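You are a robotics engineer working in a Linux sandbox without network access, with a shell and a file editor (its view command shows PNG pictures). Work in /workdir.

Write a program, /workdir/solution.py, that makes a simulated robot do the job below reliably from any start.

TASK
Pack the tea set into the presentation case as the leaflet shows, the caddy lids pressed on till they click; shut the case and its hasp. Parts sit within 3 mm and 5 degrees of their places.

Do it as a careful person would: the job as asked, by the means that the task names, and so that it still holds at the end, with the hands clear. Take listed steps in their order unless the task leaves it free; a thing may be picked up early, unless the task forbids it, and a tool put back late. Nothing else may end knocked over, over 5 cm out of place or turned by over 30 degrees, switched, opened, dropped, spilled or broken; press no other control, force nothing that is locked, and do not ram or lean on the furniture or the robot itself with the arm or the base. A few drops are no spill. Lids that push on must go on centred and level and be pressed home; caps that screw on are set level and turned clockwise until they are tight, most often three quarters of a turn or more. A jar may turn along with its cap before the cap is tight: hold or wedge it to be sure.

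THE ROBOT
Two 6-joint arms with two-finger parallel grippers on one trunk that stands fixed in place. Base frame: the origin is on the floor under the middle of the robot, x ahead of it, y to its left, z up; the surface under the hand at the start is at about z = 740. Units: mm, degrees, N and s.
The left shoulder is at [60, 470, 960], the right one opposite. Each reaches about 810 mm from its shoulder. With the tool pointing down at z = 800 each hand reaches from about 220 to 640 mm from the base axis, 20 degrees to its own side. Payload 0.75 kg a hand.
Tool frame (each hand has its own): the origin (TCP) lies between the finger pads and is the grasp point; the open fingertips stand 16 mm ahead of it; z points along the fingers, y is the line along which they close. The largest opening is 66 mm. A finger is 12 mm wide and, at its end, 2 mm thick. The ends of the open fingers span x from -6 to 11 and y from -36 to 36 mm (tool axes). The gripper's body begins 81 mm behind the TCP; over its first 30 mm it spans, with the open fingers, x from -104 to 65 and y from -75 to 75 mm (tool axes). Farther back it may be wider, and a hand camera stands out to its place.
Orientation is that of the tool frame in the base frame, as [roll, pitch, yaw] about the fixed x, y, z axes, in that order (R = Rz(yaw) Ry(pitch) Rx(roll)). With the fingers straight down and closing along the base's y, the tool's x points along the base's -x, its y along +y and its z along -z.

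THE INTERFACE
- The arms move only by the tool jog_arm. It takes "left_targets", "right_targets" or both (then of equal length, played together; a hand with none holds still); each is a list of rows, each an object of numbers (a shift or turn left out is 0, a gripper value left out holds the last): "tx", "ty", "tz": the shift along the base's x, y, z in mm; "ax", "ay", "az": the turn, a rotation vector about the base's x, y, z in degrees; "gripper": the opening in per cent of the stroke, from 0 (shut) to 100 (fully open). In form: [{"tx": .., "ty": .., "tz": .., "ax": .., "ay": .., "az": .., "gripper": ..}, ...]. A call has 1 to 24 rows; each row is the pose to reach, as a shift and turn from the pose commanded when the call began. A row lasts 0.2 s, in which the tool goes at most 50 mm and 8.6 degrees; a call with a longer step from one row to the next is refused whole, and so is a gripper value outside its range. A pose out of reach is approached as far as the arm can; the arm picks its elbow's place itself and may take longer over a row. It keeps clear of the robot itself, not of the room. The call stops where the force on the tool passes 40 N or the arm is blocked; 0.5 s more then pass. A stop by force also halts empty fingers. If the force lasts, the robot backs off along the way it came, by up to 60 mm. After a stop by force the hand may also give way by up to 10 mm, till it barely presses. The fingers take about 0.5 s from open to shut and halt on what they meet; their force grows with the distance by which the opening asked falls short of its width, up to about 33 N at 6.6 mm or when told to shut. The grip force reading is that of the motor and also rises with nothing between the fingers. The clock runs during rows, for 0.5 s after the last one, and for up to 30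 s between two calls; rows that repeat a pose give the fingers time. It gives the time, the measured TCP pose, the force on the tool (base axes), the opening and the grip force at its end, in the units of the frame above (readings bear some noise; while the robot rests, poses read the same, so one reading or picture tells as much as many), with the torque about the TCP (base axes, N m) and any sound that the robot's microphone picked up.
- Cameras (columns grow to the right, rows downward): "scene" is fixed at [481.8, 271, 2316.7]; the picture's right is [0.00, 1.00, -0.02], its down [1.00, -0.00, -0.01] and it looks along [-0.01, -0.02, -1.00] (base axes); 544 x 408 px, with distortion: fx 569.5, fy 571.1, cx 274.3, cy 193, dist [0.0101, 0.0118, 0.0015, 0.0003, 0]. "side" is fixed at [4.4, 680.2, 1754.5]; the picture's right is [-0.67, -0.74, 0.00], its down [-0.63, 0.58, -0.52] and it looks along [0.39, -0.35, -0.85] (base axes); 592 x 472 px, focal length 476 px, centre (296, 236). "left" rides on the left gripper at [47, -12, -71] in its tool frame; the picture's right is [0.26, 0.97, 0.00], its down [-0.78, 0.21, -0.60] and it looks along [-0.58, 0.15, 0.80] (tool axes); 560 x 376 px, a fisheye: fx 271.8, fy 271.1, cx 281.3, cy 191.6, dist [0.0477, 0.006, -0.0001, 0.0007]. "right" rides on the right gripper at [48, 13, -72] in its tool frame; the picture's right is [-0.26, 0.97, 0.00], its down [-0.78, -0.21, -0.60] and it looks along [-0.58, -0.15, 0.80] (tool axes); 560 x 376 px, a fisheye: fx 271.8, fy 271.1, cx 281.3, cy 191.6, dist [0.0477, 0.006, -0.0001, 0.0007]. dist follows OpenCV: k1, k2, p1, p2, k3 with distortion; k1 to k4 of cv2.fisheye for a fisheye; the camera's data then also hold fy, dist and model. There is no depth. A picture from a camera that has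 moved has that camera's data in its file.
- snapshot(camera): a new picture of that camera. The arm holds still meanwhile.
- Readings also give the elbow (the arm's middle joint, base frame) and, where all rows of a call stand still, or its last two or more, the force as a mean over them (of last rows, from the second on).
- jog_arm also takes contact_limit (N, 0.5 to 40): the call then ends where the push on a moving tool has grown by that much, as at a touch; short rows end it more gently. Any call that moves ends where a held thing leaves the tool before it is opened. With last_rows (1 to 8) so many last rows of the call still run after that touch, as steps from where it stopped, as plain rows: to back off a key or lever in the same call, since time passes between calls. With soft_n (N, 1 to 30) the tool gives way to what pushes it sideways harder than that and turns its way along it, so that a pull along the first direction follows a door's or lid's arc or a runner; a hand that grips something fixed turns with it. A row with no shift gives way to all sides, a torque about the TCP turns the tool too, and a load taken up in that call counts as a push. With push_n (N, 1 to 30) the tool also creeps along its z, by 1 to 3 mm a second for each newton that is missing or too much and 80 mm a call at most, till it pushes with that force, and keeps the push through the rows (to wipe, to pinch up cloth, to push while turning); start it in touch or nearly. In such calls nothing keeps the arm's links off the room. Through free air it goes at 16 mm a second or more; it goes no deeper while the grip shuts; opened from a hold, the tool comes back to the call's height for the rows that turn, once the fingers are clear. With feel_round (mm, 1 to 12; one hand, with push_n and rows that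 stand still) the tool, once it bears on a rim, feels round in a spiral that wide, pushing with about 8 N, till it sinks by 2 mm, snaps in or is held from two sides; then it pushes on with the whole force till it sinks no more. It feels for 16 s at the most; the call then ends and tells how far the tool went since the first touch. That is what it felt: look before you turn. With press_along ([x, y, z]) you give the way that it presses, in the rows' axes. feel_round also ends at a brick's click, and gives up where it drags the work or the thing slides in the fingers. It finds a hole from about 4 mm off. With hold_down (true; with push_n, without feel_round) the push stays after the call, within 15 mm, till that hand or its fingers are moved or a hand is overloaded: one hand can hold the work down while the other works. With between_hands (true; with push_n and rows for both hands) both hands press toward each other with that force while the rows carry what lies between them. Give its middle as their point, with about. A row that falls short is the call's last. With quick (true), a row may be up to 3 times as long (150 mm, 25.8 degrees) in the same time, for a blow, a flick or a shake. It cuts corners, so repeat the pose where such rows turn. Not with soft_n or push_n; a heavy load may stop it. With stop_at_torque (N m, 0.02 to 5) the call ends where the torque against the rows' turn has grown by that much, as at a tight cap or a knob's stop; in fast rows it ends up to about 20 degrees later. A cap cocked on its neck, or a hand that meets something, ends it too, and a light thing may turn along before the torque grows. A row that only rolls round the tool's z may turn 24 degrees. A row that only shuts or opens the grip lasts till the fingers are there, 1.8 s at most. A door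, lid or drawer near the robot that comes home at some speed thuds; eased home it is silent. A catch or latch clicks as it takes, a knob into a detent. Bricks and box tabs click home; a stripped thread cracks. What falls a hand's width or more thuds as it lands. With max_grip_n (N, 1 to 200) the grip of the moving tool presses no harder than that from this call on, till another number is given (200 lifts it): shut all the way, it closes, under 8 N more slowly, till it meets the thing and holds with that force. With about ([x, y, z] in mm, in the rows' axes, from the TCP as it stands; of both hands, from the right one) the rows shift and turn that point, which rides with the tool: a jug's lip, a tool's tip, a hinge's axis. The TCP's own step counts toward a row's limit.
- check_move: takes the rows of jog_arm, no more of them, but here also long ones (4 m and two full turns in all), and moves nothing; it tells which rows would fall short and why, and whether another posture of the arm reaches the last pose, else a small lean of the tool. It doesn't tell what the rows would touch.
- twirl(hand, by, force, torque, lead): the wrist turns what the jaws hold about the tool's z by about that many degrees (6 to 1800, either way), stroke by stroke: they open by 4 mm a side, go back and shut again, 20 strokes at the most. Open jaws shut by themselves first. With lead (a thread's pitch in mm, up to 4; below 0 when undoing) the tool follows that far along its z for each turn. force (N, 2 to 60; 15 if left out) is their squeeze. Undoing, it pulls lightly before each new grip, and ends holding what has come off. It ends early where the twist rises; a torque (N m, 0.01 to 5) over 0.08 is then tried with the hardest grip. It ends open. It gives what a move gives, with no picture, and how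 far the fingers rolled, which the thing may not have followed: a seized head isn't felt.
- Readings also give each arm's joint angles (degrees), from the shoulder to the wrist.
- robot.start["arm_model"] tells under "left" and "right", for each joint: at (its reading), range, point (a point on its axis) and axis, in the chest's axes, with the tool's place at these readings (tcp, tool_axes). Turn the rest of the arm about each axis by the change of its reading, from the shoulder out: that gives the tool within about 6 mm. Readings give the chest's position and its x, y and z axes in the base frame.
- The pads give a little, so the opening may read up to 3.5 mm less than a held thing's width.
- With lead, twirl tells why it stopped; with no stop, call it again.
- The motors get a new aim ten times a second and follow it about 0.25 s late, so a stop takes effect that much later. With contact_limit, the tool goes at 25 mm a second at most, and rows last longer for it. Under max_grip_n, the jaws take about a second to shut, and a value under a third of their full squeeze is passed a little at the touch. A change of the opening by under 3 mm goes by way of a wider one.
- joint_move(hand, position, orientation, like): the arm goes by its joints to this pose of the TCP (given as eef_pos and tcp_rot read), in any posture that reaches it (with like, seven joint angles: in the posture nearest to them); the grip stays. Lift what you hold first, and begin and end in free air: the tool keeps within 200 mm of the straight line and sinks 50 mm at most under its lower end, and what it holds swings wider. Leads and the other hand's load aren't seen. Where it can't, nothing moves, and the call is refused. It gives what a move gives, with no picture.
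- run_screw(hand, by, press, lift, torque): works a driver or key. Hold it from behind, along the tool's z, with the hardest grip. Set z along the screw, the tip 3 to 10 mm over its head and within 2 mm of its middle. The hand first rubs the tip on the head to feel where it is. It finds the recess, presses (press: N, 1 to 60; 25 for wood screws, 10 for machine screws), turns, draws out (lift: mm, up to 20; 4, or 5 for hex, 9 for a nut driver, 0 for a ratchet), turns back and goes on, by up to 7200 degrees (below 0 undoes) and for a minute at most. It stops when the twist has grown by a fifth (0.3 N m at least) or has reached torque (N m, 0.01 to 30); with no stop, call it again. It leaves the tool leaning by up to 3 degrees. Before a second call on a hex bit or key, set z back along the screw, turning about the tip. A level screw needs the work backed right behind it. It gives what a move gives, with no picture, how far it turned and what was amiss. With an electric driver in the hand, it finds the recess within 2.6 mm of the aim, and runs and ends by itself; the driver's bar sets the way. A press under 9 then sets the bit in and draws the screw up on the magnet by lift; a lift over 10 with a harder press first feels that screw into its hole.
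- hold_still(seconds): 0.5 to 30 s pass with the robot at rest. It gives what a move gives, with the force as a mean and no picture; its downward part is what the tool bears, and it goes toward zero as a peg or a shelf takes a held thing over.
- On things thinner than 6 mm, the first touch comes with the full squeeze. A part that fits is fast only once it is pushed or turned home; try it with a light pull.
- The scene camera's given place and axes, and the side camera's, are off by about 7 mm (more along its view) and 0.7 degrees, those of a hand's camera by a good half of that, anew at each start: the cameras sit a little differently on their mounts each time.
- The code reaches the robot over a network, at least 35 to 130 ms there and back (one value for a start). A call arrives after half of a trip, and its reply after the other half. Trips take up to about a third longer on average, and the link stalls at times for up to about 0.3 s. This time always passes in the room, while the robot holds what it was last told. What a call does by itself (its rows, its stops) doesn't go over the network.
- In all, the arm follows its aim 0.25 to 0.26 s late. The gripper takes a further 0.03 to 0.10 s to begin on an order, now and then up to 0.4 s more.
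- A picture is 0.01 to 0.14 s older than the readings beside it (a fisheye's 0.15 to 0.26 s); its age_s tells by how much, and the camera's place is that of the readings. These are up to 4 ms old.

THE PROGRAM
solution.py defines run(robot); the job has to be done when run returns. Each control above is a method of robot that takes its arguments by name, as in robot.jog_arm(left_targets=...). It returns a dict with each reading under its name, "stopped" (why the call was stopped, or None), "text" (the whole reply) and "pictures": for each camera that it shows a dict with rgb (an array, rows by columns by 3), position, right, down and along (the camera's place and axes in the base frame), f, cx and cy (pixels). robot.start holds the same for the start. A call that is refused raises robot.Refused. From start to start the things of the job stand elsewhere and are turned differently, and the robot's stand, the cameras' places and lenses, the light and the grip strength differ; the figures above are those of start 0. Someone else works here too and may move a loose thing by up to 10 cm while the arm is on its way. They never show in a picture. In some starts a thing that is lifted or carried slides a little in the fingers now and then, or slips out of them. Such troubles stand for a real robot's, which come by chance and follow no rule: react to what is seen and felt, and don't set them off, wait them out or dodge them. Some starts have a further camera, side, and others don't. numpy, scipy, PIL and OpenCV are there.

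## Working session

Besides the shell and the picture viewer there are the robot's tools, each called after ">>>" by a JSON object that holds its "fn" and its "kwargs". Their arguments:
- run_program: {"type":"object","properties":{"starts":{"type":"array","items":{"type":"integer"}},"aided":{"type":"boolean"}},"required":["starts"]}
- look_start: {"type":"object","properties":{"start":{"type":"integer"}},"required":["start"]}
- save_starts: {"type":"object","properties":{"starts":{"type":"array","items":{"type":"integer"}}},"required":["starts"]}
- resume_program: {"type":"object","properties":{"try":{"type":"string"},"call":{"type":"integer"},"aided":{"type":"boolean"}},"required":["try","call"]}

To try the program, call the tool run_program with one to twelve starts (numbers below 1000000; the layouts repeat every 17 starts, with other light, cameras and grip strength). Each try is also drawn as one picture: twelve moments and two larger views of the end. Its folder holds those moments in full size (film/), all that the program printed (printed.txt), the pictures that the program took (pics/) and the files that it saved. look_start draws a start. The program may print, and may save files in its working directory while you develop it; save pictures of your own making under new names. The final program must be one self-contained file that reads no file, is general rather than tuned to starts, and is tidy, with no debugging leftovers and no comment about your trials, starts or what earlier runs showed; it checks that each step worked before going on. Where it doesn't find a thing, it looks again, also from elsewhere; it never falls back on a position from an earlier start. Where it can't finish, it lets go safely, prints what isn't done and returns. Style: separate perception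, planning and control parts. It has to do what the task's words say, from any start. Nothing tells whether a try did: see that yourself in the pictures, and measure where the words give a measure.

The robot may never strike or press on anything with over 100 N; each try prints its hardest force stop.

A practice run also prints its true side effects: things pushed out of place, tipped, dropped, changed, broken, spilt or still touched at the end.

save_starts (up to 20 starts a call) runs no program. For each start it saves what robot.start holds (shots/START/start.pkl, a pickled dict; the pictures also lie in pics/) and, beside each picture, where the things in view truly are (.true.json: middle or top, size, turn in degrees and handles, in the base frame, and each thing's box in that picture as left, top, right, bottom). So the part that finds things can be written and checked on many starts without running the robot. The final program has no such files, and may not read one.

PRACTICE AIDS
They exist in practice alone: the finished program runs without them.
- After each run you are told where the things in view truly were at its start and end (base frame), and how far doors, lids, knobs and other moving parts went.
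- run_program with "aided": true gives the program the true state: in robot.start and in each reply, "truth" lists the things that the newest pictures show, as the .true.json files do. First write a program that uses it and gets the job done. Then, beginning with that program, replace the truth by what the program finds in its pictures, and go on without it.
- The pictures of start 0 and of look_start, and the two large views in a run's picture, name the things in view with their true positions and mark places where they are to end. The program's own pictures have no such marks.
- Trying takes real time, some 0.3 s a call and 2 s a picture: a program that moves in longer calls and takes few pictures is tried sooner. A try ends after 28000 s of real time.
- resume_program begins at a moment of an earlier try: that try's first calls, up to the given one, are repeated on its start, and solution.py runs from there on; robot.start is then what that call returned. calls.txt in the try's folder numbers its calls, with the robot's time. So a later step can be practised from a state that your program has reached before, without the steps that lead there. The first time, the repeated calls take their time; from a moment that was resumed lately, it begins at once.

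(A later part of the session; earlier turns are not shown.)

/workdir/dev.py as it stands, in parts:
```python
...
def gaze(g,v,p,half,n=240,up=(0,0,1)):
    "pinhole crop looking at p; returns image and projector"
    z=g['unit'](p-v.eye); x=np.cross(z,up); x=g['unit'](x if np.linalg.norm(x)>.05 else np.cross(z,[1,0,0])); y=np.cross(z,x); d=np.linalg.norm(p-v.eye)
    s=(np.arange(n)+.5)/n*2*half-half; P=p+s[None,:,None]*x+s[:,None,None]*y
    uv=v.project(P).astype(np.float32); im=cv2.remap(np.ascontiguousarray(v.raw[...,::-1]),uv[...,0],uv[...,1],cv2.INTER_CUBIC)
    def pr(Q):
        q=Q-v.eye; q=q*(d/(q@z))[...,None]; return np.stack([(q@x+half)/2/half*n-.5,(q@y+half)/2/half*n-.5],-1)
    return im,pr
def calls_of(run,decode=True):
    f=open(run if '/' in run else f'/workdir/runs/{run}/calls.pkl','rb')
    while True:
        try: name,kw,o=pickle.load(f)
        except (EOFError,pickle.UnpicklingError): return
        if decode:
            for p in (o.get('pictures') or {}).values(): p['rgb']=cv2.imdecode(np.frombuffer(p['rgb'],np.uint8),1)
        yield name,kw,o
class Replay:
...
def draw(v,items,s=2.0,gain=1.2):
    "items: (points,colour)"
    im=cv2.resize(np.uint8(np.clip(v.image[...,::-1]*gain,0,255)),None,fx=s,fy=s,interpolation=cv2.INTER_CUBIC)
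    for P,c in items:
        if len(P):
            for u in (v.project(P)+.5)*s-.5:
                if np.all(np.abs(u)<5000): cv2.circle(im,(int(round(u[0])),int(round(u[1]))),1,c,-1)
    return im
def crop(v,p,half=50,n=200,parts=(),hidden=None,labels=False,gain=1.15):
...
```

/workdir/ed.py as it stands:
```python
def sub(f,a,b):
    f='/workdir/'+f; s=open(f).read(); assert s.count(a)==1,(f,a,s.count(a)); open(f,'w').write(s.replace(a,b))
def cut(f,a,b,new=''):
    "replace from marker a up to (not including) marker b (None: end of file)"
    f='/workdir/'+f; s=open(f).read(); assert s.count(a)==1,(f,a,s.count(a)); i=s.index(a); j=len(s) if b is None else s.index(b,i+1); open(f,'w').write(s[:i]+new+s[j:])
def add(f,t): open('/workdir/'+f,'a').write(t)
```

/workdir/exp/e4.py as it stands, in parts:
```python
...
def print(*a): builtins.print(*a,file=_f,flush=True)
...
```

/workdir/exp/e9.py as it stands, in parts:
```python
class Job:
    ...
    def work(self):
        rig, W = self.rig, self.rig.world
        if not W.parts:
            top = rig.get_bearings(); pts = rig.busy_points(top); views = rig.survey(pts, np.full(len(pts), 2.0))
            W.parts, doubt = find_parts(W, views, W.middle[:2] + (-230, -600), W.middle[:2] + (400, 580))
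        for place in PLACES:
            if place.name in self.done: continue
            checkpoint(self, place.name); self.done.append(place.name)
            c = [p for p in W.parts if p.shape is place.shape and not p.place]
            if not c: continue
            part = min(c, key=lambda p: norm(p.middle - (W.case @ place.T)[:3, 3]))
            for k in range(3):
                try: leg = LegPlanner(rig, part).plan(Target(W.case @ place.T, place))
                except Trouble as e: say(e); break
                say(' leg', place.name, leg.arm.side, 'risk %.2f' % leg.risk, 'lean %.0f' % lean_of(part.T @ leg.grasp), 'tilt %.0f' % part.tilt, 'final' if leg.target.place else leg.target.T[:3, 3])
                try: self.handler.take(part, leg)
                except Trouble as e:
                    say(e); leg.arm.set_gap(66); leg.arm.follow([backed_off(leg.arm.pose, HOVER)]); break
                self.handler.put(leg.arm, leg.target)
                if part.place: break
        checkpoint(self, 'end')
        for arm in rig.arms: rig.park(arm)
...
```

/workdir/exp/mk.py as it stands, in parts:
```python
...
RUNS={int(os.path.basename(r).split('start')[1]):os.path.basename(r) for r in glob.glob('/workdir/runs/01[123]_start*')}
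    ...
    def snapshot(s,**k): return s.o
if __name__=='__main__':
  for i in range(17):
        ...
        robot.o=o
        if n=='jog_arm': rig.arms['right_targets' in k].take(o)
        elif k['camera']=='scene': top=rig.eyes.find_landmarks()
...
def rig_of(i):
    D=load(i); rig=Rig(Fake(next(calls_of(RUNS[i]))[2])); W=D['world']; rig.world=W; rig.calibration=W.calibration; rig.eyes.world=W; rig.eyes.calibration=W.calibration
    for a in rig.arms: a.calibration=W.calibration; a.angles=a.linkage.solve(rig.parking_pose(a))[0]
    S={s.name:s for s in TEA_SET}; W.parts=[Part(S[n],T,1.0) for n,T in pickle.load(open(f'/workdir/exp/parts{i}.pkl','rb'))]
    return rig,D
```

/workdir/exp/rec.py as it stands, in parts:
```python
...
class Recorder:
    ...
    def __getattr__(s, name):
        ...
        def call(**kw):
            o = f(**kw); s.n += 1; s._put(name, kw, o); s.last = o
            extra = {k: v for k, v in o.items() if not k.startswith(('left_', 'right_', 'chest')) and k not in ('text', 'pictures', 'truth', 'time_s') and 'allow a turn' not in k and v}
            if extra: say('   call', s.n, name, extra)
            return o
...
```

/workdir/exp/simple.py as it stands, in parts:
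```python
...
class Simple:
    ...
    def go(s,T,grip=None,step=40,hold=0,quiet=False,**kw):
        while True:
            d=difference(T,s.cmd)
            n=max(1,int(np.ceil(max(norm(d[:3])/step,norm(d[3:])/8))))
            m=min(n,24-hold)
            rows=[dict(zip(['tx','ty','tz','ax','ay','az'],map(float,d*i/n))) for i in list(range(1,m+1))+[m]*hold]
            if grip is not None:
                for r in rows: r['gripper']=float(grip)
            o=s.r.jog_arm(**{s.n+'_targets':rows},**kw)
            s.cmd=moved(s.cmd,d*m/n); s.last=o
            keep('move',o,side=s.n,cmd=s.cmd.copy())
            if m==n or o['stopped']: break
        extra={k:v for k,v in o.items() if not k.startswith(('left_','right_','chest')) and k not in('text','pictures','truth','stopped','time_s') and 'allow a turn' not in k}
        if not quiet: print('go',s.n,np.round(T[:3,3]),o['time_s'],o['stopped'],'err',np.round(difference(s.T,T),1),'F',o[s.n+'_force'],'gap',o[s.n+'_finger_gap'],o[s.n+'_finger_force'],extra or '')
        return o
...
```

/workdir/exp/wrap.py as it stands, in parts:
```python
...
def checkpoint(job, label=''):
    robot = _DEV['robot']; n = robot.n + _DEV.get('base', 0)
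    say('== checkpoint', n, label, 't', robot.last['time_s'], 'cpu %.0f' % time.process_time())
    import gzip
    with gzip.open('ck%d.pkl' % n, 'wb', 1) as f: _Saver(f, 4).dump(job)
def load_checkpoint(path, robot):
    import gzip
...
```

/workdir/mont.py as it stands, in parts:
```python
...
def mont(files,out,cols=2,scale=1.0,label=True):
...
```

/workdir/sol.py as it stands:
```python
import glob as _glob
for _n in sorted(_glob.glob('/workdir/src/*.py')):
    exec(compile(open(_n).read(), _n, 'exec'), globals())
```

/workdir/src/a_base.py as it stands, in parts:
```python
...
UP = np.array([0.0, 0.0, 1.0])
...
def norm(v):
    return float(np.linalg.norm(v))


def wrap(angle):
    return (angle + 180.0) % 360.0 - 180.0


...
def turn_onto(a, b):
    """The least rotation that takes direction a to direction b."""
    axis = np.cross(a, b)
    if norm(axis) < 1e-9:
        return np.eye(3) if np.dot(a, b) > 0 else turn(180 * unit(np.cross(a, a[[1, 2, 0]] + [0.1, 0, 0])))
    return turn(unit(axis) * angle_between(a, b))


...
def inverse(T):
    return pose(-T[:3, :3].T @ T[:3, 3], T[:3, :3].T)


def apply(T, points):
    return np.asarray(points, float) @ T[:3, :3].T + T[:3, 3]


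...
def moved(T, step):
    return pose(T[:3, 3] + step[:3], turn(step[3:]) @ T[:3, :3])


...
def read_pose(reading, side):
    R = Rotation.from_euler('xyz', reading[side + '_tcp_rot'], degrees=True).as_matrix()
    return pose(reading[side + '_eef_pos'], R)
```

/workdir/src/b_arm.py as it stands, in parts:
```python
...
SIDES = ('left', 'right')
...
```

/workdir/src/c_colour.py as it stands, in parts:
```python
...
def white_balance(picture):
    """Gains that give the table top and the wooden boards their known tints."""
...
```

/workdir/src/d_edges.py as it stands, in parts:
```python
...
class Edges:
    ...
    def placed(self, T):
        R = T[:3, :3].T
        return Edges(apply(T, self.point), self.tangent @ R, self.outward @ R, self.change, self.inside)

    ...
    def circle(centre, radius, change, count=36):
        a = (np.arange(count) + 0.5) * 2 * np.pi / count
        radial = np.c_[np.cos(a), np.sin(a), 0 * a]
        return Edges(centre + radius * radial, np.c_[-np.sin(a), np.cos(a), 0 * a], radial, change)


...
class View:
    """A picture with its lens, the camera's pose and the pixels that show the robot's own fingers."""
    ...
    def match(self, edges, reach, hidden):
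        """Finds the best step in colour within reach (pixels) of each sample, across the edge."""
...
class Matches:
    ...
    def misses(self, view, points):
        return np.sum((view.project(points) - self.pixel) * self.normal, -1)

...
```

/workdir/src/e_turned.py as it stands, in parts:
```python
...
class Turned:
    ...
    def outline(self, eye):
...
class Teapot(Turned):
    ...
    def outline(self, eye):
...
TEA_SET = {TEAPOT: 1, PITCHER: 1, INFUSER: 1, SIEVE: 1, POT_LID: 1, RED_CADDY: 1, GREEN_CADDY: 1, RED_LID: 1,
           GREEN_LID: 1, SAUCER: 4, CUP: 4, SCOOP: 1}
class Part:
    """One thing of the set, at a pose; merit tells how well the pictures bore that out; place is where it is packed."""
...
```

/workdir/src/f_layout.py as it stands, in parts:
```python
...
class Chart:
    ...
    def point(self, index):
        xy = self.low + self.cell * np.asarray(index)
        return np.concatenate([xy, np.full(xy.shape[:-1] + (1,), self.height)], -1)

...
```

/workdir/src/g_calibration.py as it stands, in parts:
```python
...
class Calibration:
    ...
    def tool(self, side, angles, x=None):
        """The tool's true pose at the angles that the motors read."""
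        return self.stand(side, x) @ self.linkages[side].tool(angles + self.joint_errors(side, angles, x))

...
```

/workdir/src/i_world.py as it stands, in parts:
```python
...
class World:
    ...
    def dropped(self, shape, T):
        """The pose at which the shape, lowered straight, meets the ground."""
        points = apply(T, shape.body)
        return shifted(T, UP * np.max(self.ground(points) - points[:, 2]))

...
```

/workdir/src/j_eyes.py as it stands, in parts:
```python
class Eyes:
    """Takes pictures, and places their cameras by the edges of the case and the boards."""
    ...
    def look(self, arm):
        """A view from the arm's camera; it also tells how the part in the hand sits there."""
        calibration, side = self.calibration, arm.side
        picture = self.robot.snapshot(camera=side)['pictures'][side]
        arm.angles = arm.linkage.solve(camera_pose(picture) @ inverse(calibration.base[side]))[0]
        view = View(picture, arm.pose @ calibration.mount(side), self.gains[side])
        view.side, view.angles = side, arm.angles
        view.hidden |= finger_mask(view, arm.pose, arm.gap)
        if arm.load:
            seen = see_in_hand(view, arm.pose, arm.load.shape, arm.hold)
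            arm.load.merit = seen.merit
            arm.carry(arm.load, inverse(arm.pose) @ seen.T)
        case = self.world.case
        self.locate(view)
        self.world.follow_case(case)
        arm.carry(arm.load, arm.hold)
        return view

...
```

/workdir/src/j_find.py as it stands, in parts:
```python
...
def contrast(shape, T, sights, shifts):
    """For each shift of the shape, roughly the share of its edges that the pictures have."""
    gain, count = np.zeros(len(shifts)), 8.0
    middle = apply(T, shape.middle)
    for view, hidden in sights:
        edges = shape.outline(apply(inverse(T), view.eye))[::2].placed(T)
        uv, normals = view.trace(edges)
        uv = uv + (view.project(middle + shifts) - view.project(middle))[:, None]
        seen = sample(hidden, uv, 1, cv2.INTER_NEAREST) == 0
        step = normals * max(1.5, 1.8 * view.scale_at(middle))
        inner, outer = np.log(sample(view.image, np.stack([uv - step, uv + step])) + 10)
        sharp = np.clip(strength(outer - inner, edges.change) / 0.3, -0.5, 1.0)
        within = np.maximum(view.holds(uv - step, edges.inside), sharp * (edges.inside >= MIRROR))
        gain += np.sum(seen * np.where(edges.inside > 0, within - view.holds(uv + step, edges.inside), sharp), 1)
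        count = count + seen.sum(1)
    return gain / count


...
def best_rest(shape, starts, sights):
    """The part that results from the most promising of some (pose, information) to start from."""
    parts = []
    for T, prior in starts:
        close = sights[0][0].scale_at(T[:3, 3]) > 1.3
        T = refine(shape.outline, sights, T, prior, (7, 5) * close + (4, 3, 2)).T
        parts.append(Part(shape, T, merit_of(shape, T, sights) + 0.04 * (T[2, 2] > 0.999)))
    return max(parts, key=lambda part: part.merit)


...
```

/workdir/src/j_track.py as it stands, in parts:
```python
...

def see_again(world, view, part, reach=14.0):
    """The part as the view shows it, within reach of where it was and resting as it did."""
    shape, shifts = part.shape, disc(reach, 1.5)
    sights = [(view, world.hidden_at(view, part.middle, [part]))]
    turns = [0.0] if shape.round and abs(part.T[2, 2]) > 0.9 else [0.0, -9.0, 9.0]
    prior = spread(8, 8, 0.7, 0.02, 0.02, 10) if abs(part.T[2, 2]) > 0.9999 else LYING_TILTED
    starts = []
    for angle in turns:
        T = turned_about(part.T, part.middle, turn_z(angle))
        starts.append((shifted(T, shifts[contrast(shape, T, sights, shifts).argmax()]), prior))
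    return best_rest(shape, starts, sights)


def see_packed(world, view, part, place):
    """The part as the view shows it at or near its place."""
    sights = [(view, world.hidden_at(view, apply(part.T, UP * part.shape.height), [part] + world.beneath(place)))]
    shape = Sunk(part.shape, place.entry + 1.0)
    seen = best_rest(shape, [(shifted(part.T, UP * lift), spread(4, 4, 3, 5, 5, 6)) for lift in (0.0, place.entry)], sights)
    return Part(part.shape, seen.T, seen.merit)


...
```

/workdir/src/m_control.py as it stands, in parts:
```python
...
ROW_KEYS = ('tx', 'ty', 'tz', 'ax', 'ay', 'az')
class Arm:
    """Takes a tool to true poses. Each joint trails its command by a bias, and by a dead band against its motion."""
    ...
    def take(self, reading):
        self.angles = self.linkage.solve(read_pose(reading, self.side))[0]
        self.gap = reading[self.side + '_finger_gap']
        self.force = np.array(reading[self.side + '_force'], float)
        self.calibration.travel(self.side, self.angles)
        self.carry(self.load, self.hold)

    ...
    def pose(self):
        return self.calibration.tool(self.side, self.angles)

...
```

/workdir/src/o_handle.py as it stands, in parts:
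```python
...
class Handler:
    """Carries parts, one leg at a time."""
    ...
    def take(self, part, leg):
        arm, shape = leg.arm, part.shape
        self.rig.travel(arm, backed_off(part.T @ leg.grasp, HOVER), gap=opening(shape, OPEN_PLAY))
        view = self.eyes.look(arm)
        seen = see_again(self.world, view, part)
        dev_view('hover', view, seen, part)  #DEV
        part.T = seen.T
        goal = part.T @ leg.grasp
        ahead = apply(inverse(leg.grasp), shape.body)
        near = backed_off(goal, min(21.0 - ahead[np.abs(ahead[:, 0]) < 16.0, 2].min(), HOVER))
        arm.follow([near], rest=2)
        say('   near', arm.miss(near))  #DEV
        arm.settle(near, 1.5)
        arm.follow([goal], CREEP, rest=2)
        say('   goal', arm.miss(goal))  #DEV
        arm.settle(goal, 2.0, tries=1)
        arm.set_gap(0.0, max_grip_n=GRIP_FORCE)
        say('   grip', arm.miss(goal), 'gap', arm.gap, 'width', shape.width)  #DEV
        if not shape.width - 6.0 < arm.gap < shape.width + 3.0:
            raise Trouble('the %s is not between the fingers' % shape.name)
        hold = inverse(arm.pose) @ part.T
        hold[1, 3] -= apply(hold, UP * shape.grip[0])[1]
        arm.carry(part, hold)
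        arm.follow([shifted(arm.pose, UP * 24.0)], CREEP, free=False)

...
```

```bash
cd /workdir; sed -i 's/close = sights\[0\]\[0\].scale_at(T\[:3, 3\]) > 1.3/reaches = (7, 5, 4, 3, 2) if sights[0][0].scale_at(T[:3, 3]) > 1.3 else (4, 3, 2)/; s/(7, 5) \* close + (4, 3, 2)/reaches/' src/j_find.py
cat > exp/mock.py <<'EOF'
"planning-level dry run: perfect arms, perception stubbed"
import sys,types
from mk import *
import sol
G=vars(sol)
class Mock:
    class Refused(Exception): pass
    def __init__(s,rig,start):
        s.rig=rig; s.start=start; s.n=0; s.t=0; s.snaps=0
        s.T={a.side:a.linkage.tool(a.angles) for a in rig.arms}; s.gap={a.side:66. for a in rig.arms}; s.last=s.reply()
        for a in rig.arms: a.command=s.T[a.side]; a.robot=s; a.DEAD_BAND=np.zeros(6)+1e-6
        rig.robot=rig.eyes.robot=s
    def note(s,*a,**k): pass
    def reply(s):
        o=dict(stopped=None,text='',time_s=s.t)
        for k,T in s.T.items(): o.update({k+'_eef_pos':T[:3,3].copy(),k+'_tcp_rot':Rotation.from_matrix(T[:3,:3]).as_euler('xyz',degrees=True),k+'_finger_gap':s.gap[k],k+'_force':[0,0,0],k+'_finger_force':0.})
        s.last=o; return o
    def jog_arm(s,**k):
        s.n+=1
        for side in SIDES:
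            rows=k.get(side+'_targets')
            if rows:
                assert len(rows)<=24; s.t+=.2*len(rows)+.5; r=rows[-1]; s.T[side]=moved(s.T[side],np.array([r.get(x,0) for x in ROW_KEYS]))
                if 'gripper' in r:
                    s.gap[side]=r['gripper']*.66
                    if r['gripper']==0 and 'max_grip_n' in k:
                        arm=s.rig.arms[side=='right']; p=min(s.rig.world.parts,key=lambda p:norm(p.middle-arm.pose[:3,3]))
                        s.gap[side]=p.shape.width-1 if norm(p.middle-arm.pose[:3,3])<45 else 47.
        o=s.reply()
        if 'push_n' in k: o['text']='click'
        return o
    def hold_still(s,**k): return s.reply()
    def snapshot(s,camera):
        s.n+=1; s.snaps+=1; p=dict(s.start['pictures'][camera])
        if camera!='scene':
            C=s.T[camera]@s.rig.calibration.base[camera]; p.update(position=C[:3,3],right=C[:3,0],down=C[:3,1],along=C[:3,2])
        return dict(s.reply(),pictures={camera:p})
DEEP='deep' in sys.argv
def stub(name,f):
    orig=G[name]
    def g(*a,**k):
        if DEEP: orig(*a,**k)
        return f(*a,**k)
    G[name]=g
stub('see_again',lambda w,v,p,*a,**k:Part(p.shape,w.dropped(p.shape,pose(p.T[:3,3],turn_onto(p.T[:3,2],UP)@p.T[:3,:3])) if 1<p.tilt<22 and getattr(p,'touched',0) else p.T,.9))
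stub('see_packed',lambda w,v,p,*a,**k:Part(p.shape,p.T,.9))
def _ih(v,tool,shape,hold): return Part(shape,tool@hold,.9)
stub('see_in_hand',_ih)
_carry=Arm.carry
def carry(s,p,h):
    if p: p.touched=1
    _carry(s,p,h)
Arm.carry=carry
def locate(s,v): v.support={}; v.astray=[]; v.anchor=s.world.case
Eyes.locate=locate
VERB='v' in sys.argv
G['say']=lambda *a:print(*a) if VERB or not str(a[0]).startswith('  ') else None
G['dev_view']=G['checkpoint']=lambda *a,**k:None
def mock_rig(i):
    rig,D=rig_of(i); return rig,Mock(rig,next(calls_of(RUNS[i]))[2])
EOF
cat > exp/t.py <<'EOF'
from mock import *
exec(open('exp/e9.py').read(),G)
rig,robot=mock_rig(9); job=G['Job'].__new__(G['Job']); job.rig=rig; job.handler=Handler(rig); job.done=[]; job.work(); print(robot.n,robot.snaps,robot.t,time.process_time())
EOF
./py exp/t.py deep 2>&1 | tail -40
```

```text
 leg teapot left risk 0.75 lean 10 tilt 0 final
 leg pitcher left risk 0.67 lean 30 tilt 0 final
 leg infuser left risk 0.30 lean 10 tilt 0 final
 leg sieve left risk 0.60 lean 30 tilt 0 final
 leg teapot lid left risk 0.48 lean 15 tilt 25 final
 leg red caddy left risk 0.64 lean 0 tilt 0 [296.   2. 740.]
 leg red caddy right risk 0.28 lean 10 tilt 0 final
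 leg green caddy left risk 0.58 lean 0 tilt 0 [296.   2. 740.]
 leg green caddy right risk 0.22 lean 0 tilt 0 final
 leg red lid left risk 0.73 lean 0 tilt 0 [296.   2. 740.]
 leg red lid right risk 0.34 lean 10 tilt 0 final
 leg green lid left risk 0.66 lean 0 tilt 0 [296.   2. 740.]
 leg green lid right risk 0.30 lean 10 tilt 0 final
 leg saucer 1 left risk 0.27 lean 0 tilt 0 final
 leg saucer 2 right risk 0.51 lean 10 tilt 0 final
 leg saucer 3 right risk 0.25 lean 0 tilt 0 final
 leg saucer 4 right risk 0.56 lean 5 tilt 15 final
 leg cup 1 left risk 0.48 lean 20 tilt 0 final
 leg cup 2 right risk 0.29 lean 10 tilt 0 final
 leg cup 3 right risk 0.50 lean 31 tilt 61 final
 leg cup 4 right risk 0.16 lean 0 tilt 0 final
 leg scoop right risk 1.59 lean 10 tilt 0 final
368 88 538.8000000000008 22.836670844
```

```bash
cd /workdir; ./build exp/rec.py exp/wrap.py exp/e9.py
```

```text
2474 solution.py
```

>>> {"fn": "run_program", "kwargs": {"starts": [9,13], "aided": true}}

```text
start 9: the program crashed; ended at 64 s after 34 calls; force stops 0; side effects: none; picture: runs/015_start9/film.png
truly, at the start (base frame, mm): presentation case middle [471.0, -30.0, 762.0], turned -90.0 degrees; teapot middle [570.0, 477.0, 765.0], turned -144.0 degrees; infuser middle [443.0, 200.0, 764.0], turned -156.0 degrees; teapot lid middle [275.0, 170.0, 756.0], turned -84.0 degrees; pitcher middle [359.0, 422.0, 773.0], turned 174.0 degrees; tea sieve middle [445.0, 327.0, 757.0], turned 31.0 degrees; red caddy middle [550.0, 279.0, 777.0], turned -43.0 degrees; green caddy middle [595.0, 372.0, 777.0], turned -44.0 degrees; bamboo saucer middle [299.0, 91.0, 747.0], turned -158.0 degrees; flowered cup middle [391.0, -499.0, 760.0], turned -42.0 degrees; bamboo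 saucer middle [334.0, -276.0, 755.0], turned 95.0 degrees; flowered cup middle [305.0, -141.0, 757.0], turned 135.0 degrees; bamboo saucer middle [283.0, -349.0, 753.0], turned 85.0 degrees; flowered cup middle [540.0, -321.0, 765.0], turned -151.0 degrees; bamboo saucer middle [383.0, -378.0, 755.0], turned 16.0 degrees; flowered cup middle [491.0, -526.0, 757.0], turned -1.0 degrees
truly, at the end (base frame, mm): presentation case middle [471.0, -30.0, 762.0], turned -90.0 degrees; teapot middle [570.0, 477.0, 765.0], turned -144.0 degrees; infuser middle [443.0, 200.0, 764.0], turned -156.0 degrees; teapot lid middle [275.0, 170.0, 756.0], turned -84.0 degrees; pitcher middle [359.0, 422.0, 773.0], turned 174.0 degrees; tea sieve middle [445.0, 327.0, 757.0], turned 31.0 degrees; red caddy middle [550.0, 279.0, 777.0], turned -43.0 degrees; green caddy middle [595.0, 372.0, 777.0], turned -44.0 degrees; bamboo saucer middle [299.0, 91.0, 747.0], turned -158.0 degrees; flowered cup middle [391.0, -499.0, 760.0], turned -42.0 degrees; bamboo saucer middle [334.0, -276.0, 755.0], turned 95.0 degrees; flowered cup middle [305.0, -141.0, 757.0], turned 135.0 degrees; bamboo saucer middle [283.0, -349.0, 753.0], turned 85.0 degrees; flowered cup middle [540.0, -321.0, 765.0], turned -151.0 degrees; bamboo saucer middle [383.0, -378.0, 755.0], turned 16.0 degrees; flowered cup middle [491.0, -526.0, 757.0], turned -1.0 degrees
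Traceback (most recent call last):
  File "solution.py", line 2474, in run
    (job or Job(robot)).work()
    ~~~~~~~~~~~~~~~~~~~~~~~~^^
  File "solution.py", line 2457, in work
    checkpoint(self, place.name); self.done.append(place.name)
    ~~~~~~~~~~^^^^^^^^^^^^^^^^^^
  File "solution.py", line 2427, in checkpoint
    say('== checkpoint', n, label, 't', robot.last['time_s'], 'cpu %.0f' % time.process_time())
                                        ~~~~~~~~~~^^^^^^^^^^
KeyError: 'time_s'

start 13: the program crashed; ended at 60 s after 30 calls; force stops 0; side effects: none; picture: runs/015_start13/film.png
truly, at the start (base frame, mm): presentation case middle [471.0, 70.0, 762.0], turned -90.0 degrees; teapot middle [311.0, 467.0, 773.0], turned -153.0 degrees; infuser middle [422.0, 374.0, 764.0], turned -137.0 degrees; teapot lid middle [270.0, 375.0, 752.0], turned 99.0 degrees; pitcher middle [591.0, 316.0, 773.0], turned -70.0 degrees; tea sieve middle [501.0, 313.0, 757.0], turned -9.0 degrees; red caddy middle [312.0, 143.0, 769.0], turned 26.0 degrees; green caddy middle [560.0, 575.0, 769.0], turned 66.0 degrees; bamboo saucer middle [306.0, 62.0, 747.0], turned -72.0 degrees; flowered cup middle [437.0, -179.0, 765.0], turned -13.0 degrees; bamboo saucer middle [294.0, -288.0, 755.0], turned -62.0 degrees; flowered cup middle [357.0, -400.0, 765.0], turned -144.0 degrees; bamboo saucer middle [579.0, -360.0, 755.0], turned 161.0 degrees; flowered cup middle [700.0, -104.0, 757.0], turned -117.0 degrees; bamboo saucer middle [732.0, -213.0, 747.0], turned -118.0 degrees; flowered cup middle [459.0, -262.0, 765.0], turned 46.0 degrees
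truly, at the end (base frame, mm): presentation case middle [471.0, 70.0, 762.0], turned -90.0 degrees; teapot middle [311.0, 467.0, 773.0], turned -153.0 degrees; infuser middle [422.0, 374.0, 764.0], turned -137.0 degrees; teapot lid middle [270.0, 375.0, 752.0], turned 99.0 degrees; pitcher middle [591.0, 316.0, 773.0], turned -70.0 degrees; tea sieve middle [501.0, 313.0, 757.0], turned -9.0 degrees; red caddy middle [312.0, 143.0, 769.0], turned 26.0 degrees; green caddy middle [560.0, 575.0, 769.0], turned 66.0 degrees; bamboo saucer middle [306.0, 62.0, 747.0], turned -72.0 degrees; flowered cup middle [437.0, -179.0, 765.0], turned -13.0 degrees; bamboo saucer middle [294.0, -288.0, 755.0], turned -62.0 degrees; flowered cup middle [357.0, -400.0, 765.0], turned -144.0 degrees; bamboo saucer middle [579.0, -360.0, 755.0], turned 161.0 degrees; flowered cup middle [700.0, -104.0, 757.0], turned -117.0 degrees; bamboo saucer middle [732.0, -213.0, 747.0], turned -118.0 degrees; flowered cup middle [459.0, -262.0, 765.0], turned 46.0 degrees
Traceback (most recent call last):
  File "solution.py", line 2474, in run
    (job or Job(robot)).work()
    ~~~~~~~~~~~~~~~~~~~~~~~~^^
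  File "solution.py", line 2457, in work
    checkpoint(self, place.name); self.done.append(place.name)
    ~~~~~~~~~~^^^^^^^^^^^^^^^^^^
  File "solution.py", line 2427, in checkpoint
    say('== checkpoint', n, label, 't', robot.last['time_s'], 'cpu %.0f' % time.process_time())
                                        ~~~~~~~~~~^^^^^^^^^^
KeyError: 'time_s'
```

```bash
cd /workdir; sed -i "s/s._put(name, kw, o); s.last = o/s._put(name, kw, o); s.last = o if 'time_s' in o else s.last/" exp/rec.py; ./build exp/rec.py exp/wrap.py exp/e9.py
cat > exp/replay.py <<'EOF'
"replays a recorded run through solution.py in a scratch folder (valid as long as the same kinds of calls are made)"
import runpy
from dev import *
os.makedirs('/tmp/rp',exist_ok=True); os.chdir('/tmp/rp')
try: runpy.run_path('/workdir/solution.py')['run'](Replay(sys.argv[1]))
except (StopIteration,RuntimeError) as e: print('replay ended',repr(e))
EOF
./py exp/replay.py 015_start9; cat /tmp/rp/log.txt; ls -la /tmp/rp
```

```text
2474 solution.py
replay ended StopIteration()
== checkpoint 34 teapot t 64.1 cpu 39
 leg teapot left risk 0.74 lean 10 tilt 0 final
total 11120
drwxr-xr-x 2 agent agent    4096 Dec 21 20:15 .
drwxrwxrwt 5 root  root     4096 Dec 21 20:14 ..
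-rw-r--r-- 1 agent agent 5870405 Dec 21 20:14 calls.pkl
-rw-r--r-- 1 agent agent 5497712 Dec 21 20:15 ck34.pkl
-rw-r--r-- 1 agent agent      86 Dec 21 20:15 log.txt
```

```bash
cd /workdir; df -h /workdir | tail -1; ./py - <<'EOF'
from ed import *
sub('exp/wrap.py',"    import gzip\n    with","""    import gzip
    for v in job.rig.eyes.blank.values(): v.image = v.raw = v.labels = None; v.inset = np.round(v.inset)
    with""")
EOF
./build exp/rec.py exp/wrap.py exp/e9.py
```

```text
/dev/vda        252G  2.7G   79G   4% /
2475 solution.py
```

>>> {"fn": "run_program", "kwargs": {"starts": [9,13], "aided": true}}

```text
start 9: the program ran to its end; ended at 944 s after 552 calls; force stops 1, the hardest at 40 N; side effects: none; picture: runs/016_start9/film.png
truly, at the start (base frame, mm): presentation case middle [471.0, -30.0, 762.0], turned -90.0 degrees; teapot middle [570.0, 477.0, 765.0], turned -144.0 degrees; infuser middle [443.0, 200.0, 764.0], turned -156.0 degrees; teapot lid middle [275.0, 170.0, 756.0], turned -84.0 degrees; pitcher middle [359.0, 422.0, 773.0], turned 174.0 degrees; tea sieve middle [445.0, 327.0, 757.0], turned 31.0 degrees; red caddy middle [550.0, 279.0, 777.0], turned -43.0 degrees; green caddy middle [595.0, 372.0, 777.0], turned -44.0 degrees; bamboo saucer middle [299.0, 91.0, 747.0], turned -158.0 degrees; flowered cup middle [391.0, -499.0, 760.0], turned -42.0 degrees; bamboo saucer middle [334.0, -276.0, 755.0], turned 95.0 degrees; flowered cup middle [305.0, -141.0, 757.0], turned 135.0 degrees; bamboo saucer middle [283.0, -349.0, 753.0], turned 85.0 degrees; flowered cup middle [540.0, -321.0, 765.0], turned -151.0 degrees; bamboo saucer middle [383.0, -378.0, 755.0], turned 16.0 degrees; flowered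 cup middle [491.0, -526.0, 757.0], turned -1.0 degrees
truly, at the end (base frame, mm): presentation case middle [501.0, -9.0, 762.0], turned -88.0 degrees; teapot middle [553.0, 81.0, 779.0], turned 91.0 degrees; infuser middle [564.0, 78.0, 808.0], turned -149.0 degrees; teapot lid middle [503.0, 89.0, 793.0], turned 103.0 degrees; pitcher middle [557.0, -21.0, 777.0], turned -162.0 degrees; tea sieve middle [557.0, -20.0, 801.0], turned 48.0 degrees; red caddy middle [560.0, -68.0, 801.0], turned -87.0 degrees; green caddy middle [566.0, -128.0, 799.0], turned -42.0 degrees; bamboo saucer middle [451.0, 81.0, 787.0], turned -155.0 degrees; flowered cup middle [452.0, -63.0, 801.0], turned 161.0 degrees; bamboo saucer middle [449.0, 10.0, 787.0], turned 54.0 degrees; flowered cup middle [452.0, 80.0, 801.0], turned -165.0 degrees; bamboo saucer middle [452.0, -137.0, 787.0], turned -158.0 degrees; flowered cup middle [449.0, 11.0, 801.0], turned -118.0 degrees; bamboo saucer middle [452.0, -62.0, 787.0], turned 42.0 degrees; flowered cup middle [451.0, -139.0, 801.0], turned 48.0 degrees

start 13: the program ran to its end; ended at 838 s after 492 calls; force stops 0; side effects: none; picture: runs/016_start13/film.png
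truly, at the start (base frame, mm): presentation case middle [471.0, 70.0, 762.0], turned -90.0 degrees; teapot middle [311.0, 467.0, 773.0], turned -153.0 degrees; infuser middle [422.0, 374.0, 764.0], turned -137.0 degrees; teapot lid middle [270.0, 375.0, 752.0], turned 99.0 degrees; pitcher middle [591.0, 316.0, 773.0], turned -70.0 degrees; tea sieve middle [501.0, 313.0, 757.0], turned -9.0 degrees; red caddy middle [312.0, 143.0, 769.0], turned 26.0 degrees; green caddy middle [560.0, 575.0, 769.0], turned 66.0 degrees; bamboo saucer middle [306.0, 62.0, 747.0], turned -72.0 degrees; flowered cup middle [437.0, -179.0, 765.0], turned -13.0 degrees; bamboo saucer middle [294.0, -288.0, 755.0], turned -62.0 degrees; flowered cup middle [357.0, -400.0, 765.0], turned -144.0 degrees; bamboo saucer middle [579.0, -360.0, 755.0], turned 161.0 degrees; flowered cup middle [700.0, -104.0, 757.0], turned -117.0 degrees; bamboo saucer middle [732.0, -213.0, 747.0], turned -118.0 degrees; flowered cup middle [459.0, -262.0, 765.0], turned 46.0 degrees
truly, at the end (base frame, mm): presentation case middle [511.0, 45.0, 762.0], turned -94.0 degrees; teapot middle [572.0, 133.0, 788.0], turned 27.0 degrees; infuser middle [495.0, 142.0, 794.0], turned 162.0 degrees; teapot lid middle [534.0, 169.0, 792.0], turned -22.0 degrees; pitcher middle [566.0, 27.0, 777.0], turned -112.0 degrees; tea sieve middle [552.0, 72.0, 794.0], turned 101.0 degrees; red caddy middle [568.0, -29.0, 795.0], turned 71.0 degrees; green caddy middle [506.0, -46.0, 801.0], turned -95.0 degrees; bamboo saucer middle [457.0, 177.0, 787.0], turned -56.0 degrees; flowered cup middle [456.0, 178.0, 801.0], turned 0.0 degrees; bamboo saucer middle [461.0, 101.0, 787.0], turned -56.0 degrees; flowered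 cup middle [357.0, -400.0, 765.0], turned -144.0 degrees; bamboo saucer middle [448.0, -34.0, 787.0], turned -80.0 degrees; flowered cup middle [700.0, -104.0, 757.0], turned -117.0 degrees; bamboo saucer middle [460.0, 28.0, 787.0], turned -119.0 degrees; flowered cup middle [449.0, -36.0, 803.0], turned 61.0 degrees
```

```bash
cd /workdir; head -120 runs/016_start9/log.txt | cut -c1-200
```

```text
== checkpoint 34 teapot t 66.4 cpu 41
 leg teapot left risk 0.76 lean 10 tilt 0 final
   hover #38 teapot merit 0.53 d [ 0.1  1.4  0.2  0.  -0.  12.6] tilt 0.0 {'l': '36/40'} 
   near [-0.1 -0.7 -0.6]
   goal [ 0.6 -2.1  0.4]
   grip [-0.5 -1.7 -0.1] gap 58.4 width 59.45
   put risk 0.35647003914520753
   held #47 teapot merit 0.50 d [ 0.1 -0.1 -3.   0.7  0.5 -0.2] tilt 2.1 {'c': '86/97', 'l': '27/29'} 
   above [-0.4  2.  -5.6]
   held #49 teapot merit 0.49 d [ 0. -0. -0. -0.  0.  0.] tilt 0.6 {'c': '90/107', 'l': '28/29'} 
   above [-0.5  2.1 -1.4]
   settled 0.5894654538588309 [-0.1 -0.6  0.3]
   lowered [ 0.5 -1.7 23.2] entry 31.0
   seated [ 4.4 -5.1 16.1]
   left #59 teapot merit 0.24 d [0.3 1.7 1.2 1.  0.1 0. ] tilt 1.0 {'c': '114/139', 'l': '37/50'} 
== checkpoint 59 pitcher t 140.6 cpu 43
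 leg pitcher left risk 0.67 lean 30 tilt 0 final
   hover #63 pitcher merit 0.88 d [ 0.6  0.5  0.4  0.   0.  -0. ] tilt 0.0 {'c': '155/174', 'l': '48/59'} 
   near [-3.2  0.9 -1.3]
   goal [-2.   2.7 -1.3]
   grip [-0.9  1.5  0.1] gap 51.1 width 51.48451443569554
   put risk 0.2272319301225762
   held #73 pitcher merit 0.56 d [ 0.4 -0.3  0.4  1.3  0.9 -0.1] tilt 3.0 {'c': '64/74', 'r': '2/7'} 
   above [-2.8 -0.7 -7.4]
   held #75 pitcher merit 0.65 d [ 0.4 -0.4 -0.1 -0.2 -0.3 -0. ] tilt 0.5 {'c': '67/74'} 
   above [-1.4 -1.  -0.8]
   settled 0.3756095134683661 [ 0.3 -0.2  0.3]
   lowered [-0.1  0.5 18.2] entry 28.0
   seated [ 0.  -2.3  1.1]
   left #82 pitcher merit 0.76 d [-0.9 -0.8  0.7  0.   0.   0. ] tilt 0.0 {'c': '87/100'} 
== checkpoint 82 infuser t 180.5 cpu 44
 leg infuser left risk 0.31 lean 10 tilt 0 final
   hover #84 infuser merit 0.79 d [-1.7 -0.6 -0.1  0.   0.  -0. ] tilt 0.0 {'c': '57/65', 'l': '22/25'} 
   near [0.1 0.2 2.8]
   goal [-2.4  1.9 -2.5]
   grip [0.3 0.1 0.8] gap 44.8 width 45.78947368421053
   put risk 0.13916754792838856
   held #91 infuser merit 0.44 d [-2.2  6.2  4.2 18.8  8.6 -1.1] tilt 21.5 {'c': '61/76', 'l': '2/10'} 
   above [ 0.   3.5 -3.8]
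   held #93 infuser merit 0.43 d [-1.2  2.5  2.2  0.8 -0.2 -0.5] tilt 1.5 {'c': '52/64'} 
   above [0.4 0.6 2. ]
   settled 0.5811442720582978 [0.4 0.  0.9]
   lowered [-0.3 -2.1 27.2] entry 31.0
   seated [ 4.9 -6.4 13.9]
   call 99 jog_arm {'stopped': 'stopped in row 3 (left hand): the held thing left the tool; the commanded pose is now the measured one', 'stopped in row 3 (left hand)': 'the held thing left the tool; 
   left #100 infuser merit 0.34 d [-0.3 -0.4 30.9 -0.8 -0.4  0. ] tilt 0.9 {'c': '30/68', 'l': '0/6'} 
== checkpoint 100 sieve t 204.3 cpu 45
 leg sieve left risk 0.61 lean 30 tilt 0 final
   hover #102 sieve merit 0.76 d [ 0.  -0.7  0.   0.   0.   0. ] tilt 0.0 {'c': '42/47', 'l': '42/45'} 
   near [-1.  -0.6  0.1]
   goal [-1.  -0.1 -1. ]
   grip [ 0.6 -0.7 -0.7] gap 54.9 width 55.6
   put risk 0.20223236230147276
   held #108 sieve merit 0.49 d [ 0.4 -0.9  1.1 -1.8 -1.4  0. ] tilt 2.3 {'c': '56/63'} 
   above [ 0.8  0.1 -0.7]
   held #110 sieve merit 0.58 d [ 0.7 -0.6 -0.   1.3  1.   0. ] tilt 1.8 {'c': '55/59', 'r': '1/6'} 
   above [-0.8  1.2 -6.7]
   settled 1.2043776160545963 [-0.6  1.   0.6]
   lowered [ 0.1 -1.4  5.1] entry 8.0
   felt round 1.3 [-0.1 -1.3  2.4]
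   seated [-0.3 -1.5 -0.9]
   left #121 sieve merit 0.74 d [-0.8 -1.4 -1.5  0.1  0.2  0. ] tilt 0.2 {'c': '101/114', 'r': '7/16'} 
== checkpoint 121 teapot lid t 235.8 cpu 46
 leg teapot lid left risk 0.49 lean 14 tilt 27 final
   hover #123 teapot lid merit 0.71 d [-0.5 -2.1  0.4 -1.9 -0.4  6.6] tilt 25.7 {'l': '39/43'} 
   near [-0.2  2.6  1.7]
   goal [-1.3  2.7  0.7]
   grip [-0.3  0.7  0.9] gap 11.7 width 13.0
   put risk 0.16404736864345074
   held #132 teapot lid merit 0.27 d [ 8.9  0.7 -0.4 -0.1 -6.7  0.2] tilt 4.3 {'c': '81/95', 'l': '11/12'} 
   above [-5.5 -9.7 -1.8]
   held #134 teapot lid merit 0.22 d [ 1.9  0.4 -0.1  1.1 -5.1  0. ] tilt 4.7 {'c': '94/112', 'l': '9/10'} 
   above [-6.2 -9.8  0.6]
   settled 0.5317823804593256 [-0.2  0.3  0.8]
   lowered [ 1.3 -3.1 11. ] entry 7.0
   felt round 1.3 [ 3.8 -1.7 11.4]
   felt round 2.6 [ 4.4 -1.8 11.1]
   seated [ 4.1 -1.8 10.4]
   call 142 jog_arm {'left hand out of reach, approached as far as the arm can': "row 1 (row 1: the arm can't take that pose from this posture; short by 0.0 mm and 5.0 degrees)"}
   left #144 teapot lid merit 0.13 d [ 0.5 -3.8  7.4  1.5 -1.   0. ] tilt 1.8 {'c': '33/125', 'l': '10/11'} ['case']
== checkpoint 144 red caddy t 273.9 cpu 48
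 leg red caddy left risk 0.64 lean 0 tilt 0 [296.   2. 740.]
   hover #147 red caddy merit 0.73 d [-0.2 -1.2 -0.3  0.  -0.  -0.1] tilt 0.0 {'c': '0/13', 'l': '35/36'} 
   near [-1.3  3.5  1.4]
   goal [-1.6  1.1  0.6]
   grip [-1.6  1.2  0.3] gap 40.6 width 41.93636363636364
   put risk 0.055427906140642885
   held #156 red caddy merit 0.83 d [-0.1  0.5  0.4  0.5  0.1  0.1] tilt 1.5 {'c': '38/110'} ['case']
   above [ 2.   2.5 -2.5]
   held #158 red caddy merit 0.83 d [-0.   0.  -0.   0.1 -0.  -0. ] tilt 0.5 {'c': '24/96'} ['case']
   above [-0.8  2.1 -1.9]
   settled 0.522572412245371 [0.5 0.1 0.4]
   lowered [ 0.8 -0.9  1.3] entry 0.0
   seated [ 1.4 -2.1  0.8]
   left #165 red caddy merit 0.76 d [-3.7 -4.9 -0.5 -0.  -0.  -1.7] tilt 0.0 {'c': '106/210', 'l': '10/23', 'r': '0/17'} 
 leg red caddy right risk 0.28 lean 10 tilt 0 final
   hover #168 red caddy merit 0.58 d [ 5.3  2.4  0.  -0.   0.  -0.4] tilt 0.0 {'c': '15/45', 'l': '29/33'} 
   near [ 2.1 -0.8 -1.5]
   goal [-1.7  1.8  3.4]
   grip [1.1 0.5 0.5] gap 40.7 width 41.93636363636364
   put risk 0.07448749234734145
   held #177 red caddy merit 0.63 d [-0.2 -1.5 -2.  -2.3  0.5 -0.1] tilt 2.0 {'c': '8/69', 'l': '2/10'} ['case']
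   above [-0.7 -0.6 -5.3]
   held #179 red caddy merit 0.47 d [ 0.1  0.6  0.2  6.1 -1.6 -0.4] tilt 6.0 {'c': '7/65', 'l': '4/9'} ['case']
   above [0.2 3.  3.1]
   settled 0.6593389210105413 [ 0.   0.7 -0. ]
   lowered [ 3.3  1.9 26.6] entry 28.0
   felt round 1.3 [ 3.8  2.3 26.7]
   felt round 2.6 [ 3.4  2.6 26.7]
   seated [ 5.7  5.4 19.1]
   call 188 jog_arm {'right hand out of reach, approached as far as the arm can': "row 1 (row 1: the arm can't take that pose from this posture; short by 0.0 mm and 3.0 degrees)"}
   left #190 red caddy merit 0.23 d [ 0.4 -0.6 -0.8 -0.1  0.8 -0. ] tilt 0.8 {'c': '6/63', 'l': '13/14'} ['case']
== checkpoint 190 green caddy t 352.2 cpu 50
 leg green caddy left risk 0.58 lean 0 tilt 0 [296.   2. 740.]
   hover #193 green caddy merit 0.67 d [ 0.2 -1.8 -0.1  0.  -0.  -0. ] tilt 0.0 {'l': '29/30'} 
   near [-2.1  1.3 -2. ]
   goal [1.  0.8 2.2]
   grip [0.7 0.8 1.4] gap 40.6 width 41.93636363636364
   put risk 0.05467000571605793
   held #203 green caddy merit 0.85 d [-0.3  0.8 -0.3  0.6  0.2 -0. ] tilt 1.1 {'c': '40/114'} ['case']
```

View /workdir/runs/016_start9/film.png

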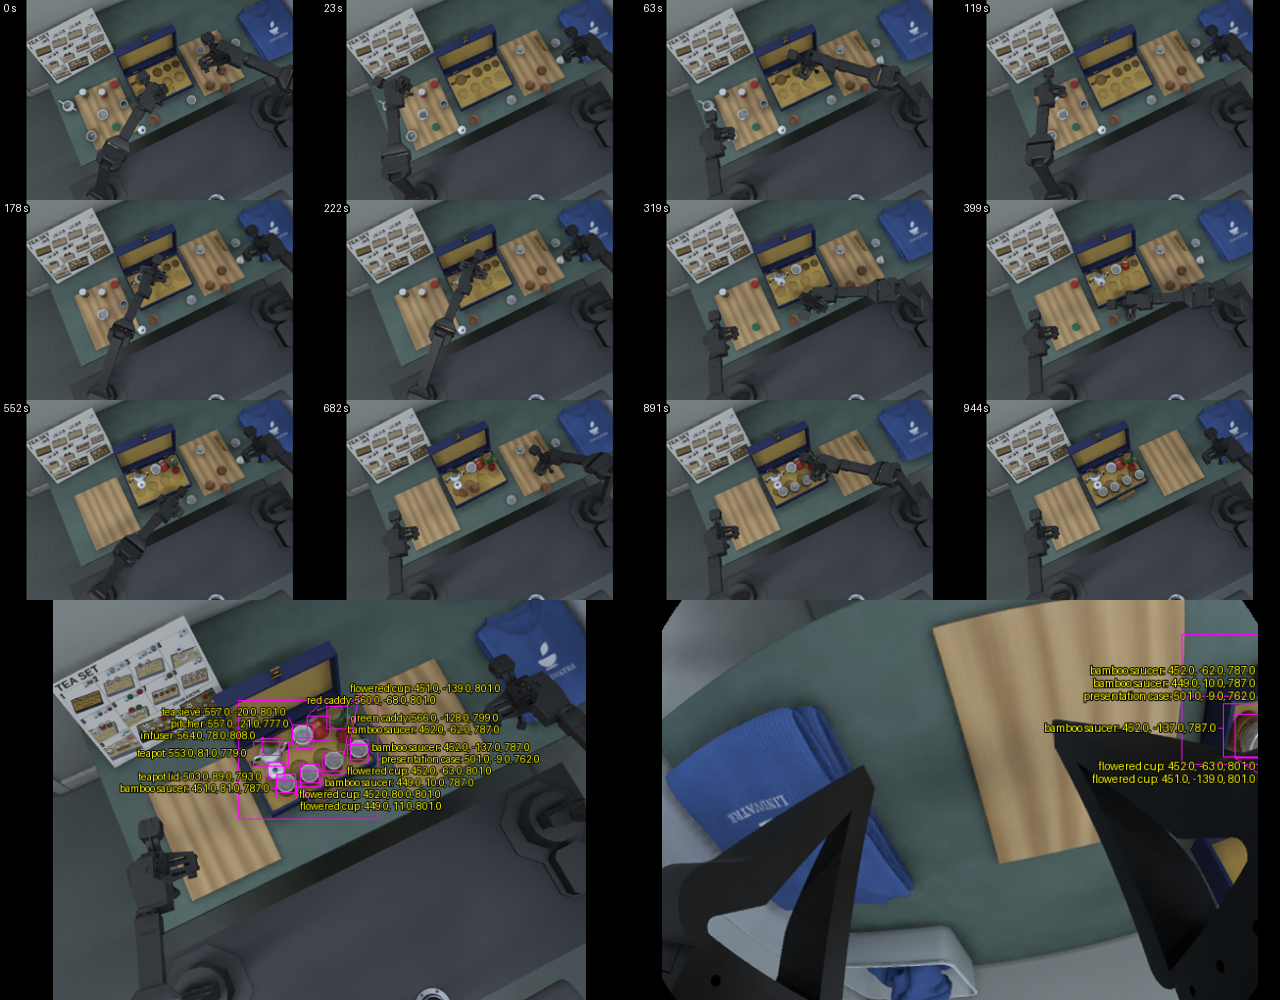

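```bash
cd /workdir; cat mont.py; cat > exp/nv.py <<'EOF'
"views of a run's notes: nv.py run n1 n2 ... [full] [half=..]"
from mk import *
from mont import mont
S={s.name:s for s in TEA_SET}
def notes(run):
    pic=None; out=[]; start=None
    for name,kw,o in calls_of(run,False):
        if name=='start': start=o
        if name=='snapshot': pic=(kw['camera'],o['pictures'][kw['camera']]); tr=o.get('truth')
        if name=='note' and kw['kind']=='view': out.append(dict(kw,pic=pic[1],side=pic[0],truth=tr))
    G={}
    for side in SIDES:
        p=start['pictures'].get(side) if start.get('pictures') else None
        G[side]=white_balance(dict(p,rgb=cv2.imdecode(np.frombuffer(p['rgb'],np.uint8),1))) if p and start['time_s']==0 else np.ones(3)
    for n in out: n['gains']=n.get('gains',G[n['side']])
    return out
def view_of(n):
    p=dict(n['pic'],rgb=cv2.imdecode(np.frombuffer(n['pic']['rgb'],np.uint8),1)); v=View(p,n['cam'],n['gains']); v.hidden=np.unpackbits(n['hidden']).reshape(376,560); return v
def agree(shape,T,v,half=45,n=300,label='',reach=3):
    p=apply(T,shape.middle); e=shape.outline(apply(inverse(T),v.eye)).placed(T); m=v.match(e,reach,v.hidden); P=e.point[m.visible]; miss=m.misses(v,P)
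    im=crop(v,p,half,n,(),None); _,pr=gaze(None or vars(sys.modules['sol']),v,p,half,n)
    for u,f,d in zip(pr(P),m.found,miss): cv2.circle(im,(int(u[0]*4),int(u[1]*4)),5,(0,0,255) if not f else (0,255,0) if abs(d)<.9 else (255,100,0) if d>0 else (0,220,255),-1,cv2.LINE_AA,2)
    cv2.putText(im,label,(2,12),0,.45,(255,255,255)); return im
if __name__=='__main__':
    N={n['n']:n for n in notes(sys.argv[1])}; ims=[]; full='full' in sys.argv
    for a in sys.argv[2:]:
        if not a.isdigit(): continue
        n=N[int(a)]; v=view_of(n); sh=S[n['shape']]; lab='%s %s %.2f'%(a,n['what'],n['merit'])
        if full:
            im=draw(v,[(apply(n['T'],sh.outline(apply(inverse(n['T']),v.eye)).point),(0,0,255))],1.0); cv2.putText(im,lab,(2,12),0,.45,(255,255,255)); ims.append(im)
        else: ims.append(agree(sh,n['T'],v,max(45,sh.span+8),label=lab))
    mont(ims,'v/a.png',3 if full else 5,1)
EOF
./py exp/nv.py 016_start9 38 47 59 63 75 82 84 91 93 100 108 121 123 132 134
```

```text
import sys,cv2,numpy as np
def mont(files,out,cols=2,scale=1.0,label=True):
    ims=[]
    for f in files:
        im=cv2.imread(f) if isinstance(f,str) else f
        im=cv2.resize(im,None,fx=scale,fy=scale,interpolation=cv2.INTER_CUBIC if scale>1 else cv2.INTER_AREA)
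        if label and isinstance(f,str): cv2.putText(im,f.split('/')[-1][:-4],(4,14),0,0.5,(0,255,255),1)
        ims.append(im)
    h=max(i.shape[0] for i in ims); w=max(i.shape[1] for i in ims)
    rows=(len(ims)+cols-1)//cols
    M=np.zeros((rows*h,cols*w,3),np.uint8)
    for k,i in enumerate(ims): M[k//cols*h:k//cols*h+i.shape[0],k%cols*w:k%cols*w+i.shape[1]]=i
    cv2.imwrite(out,M)
if __name__=='__main__':
    mont(sys.argv[4:],sys.argv[1],int(sys.argv[2]),float(sys.argv[3]))
```

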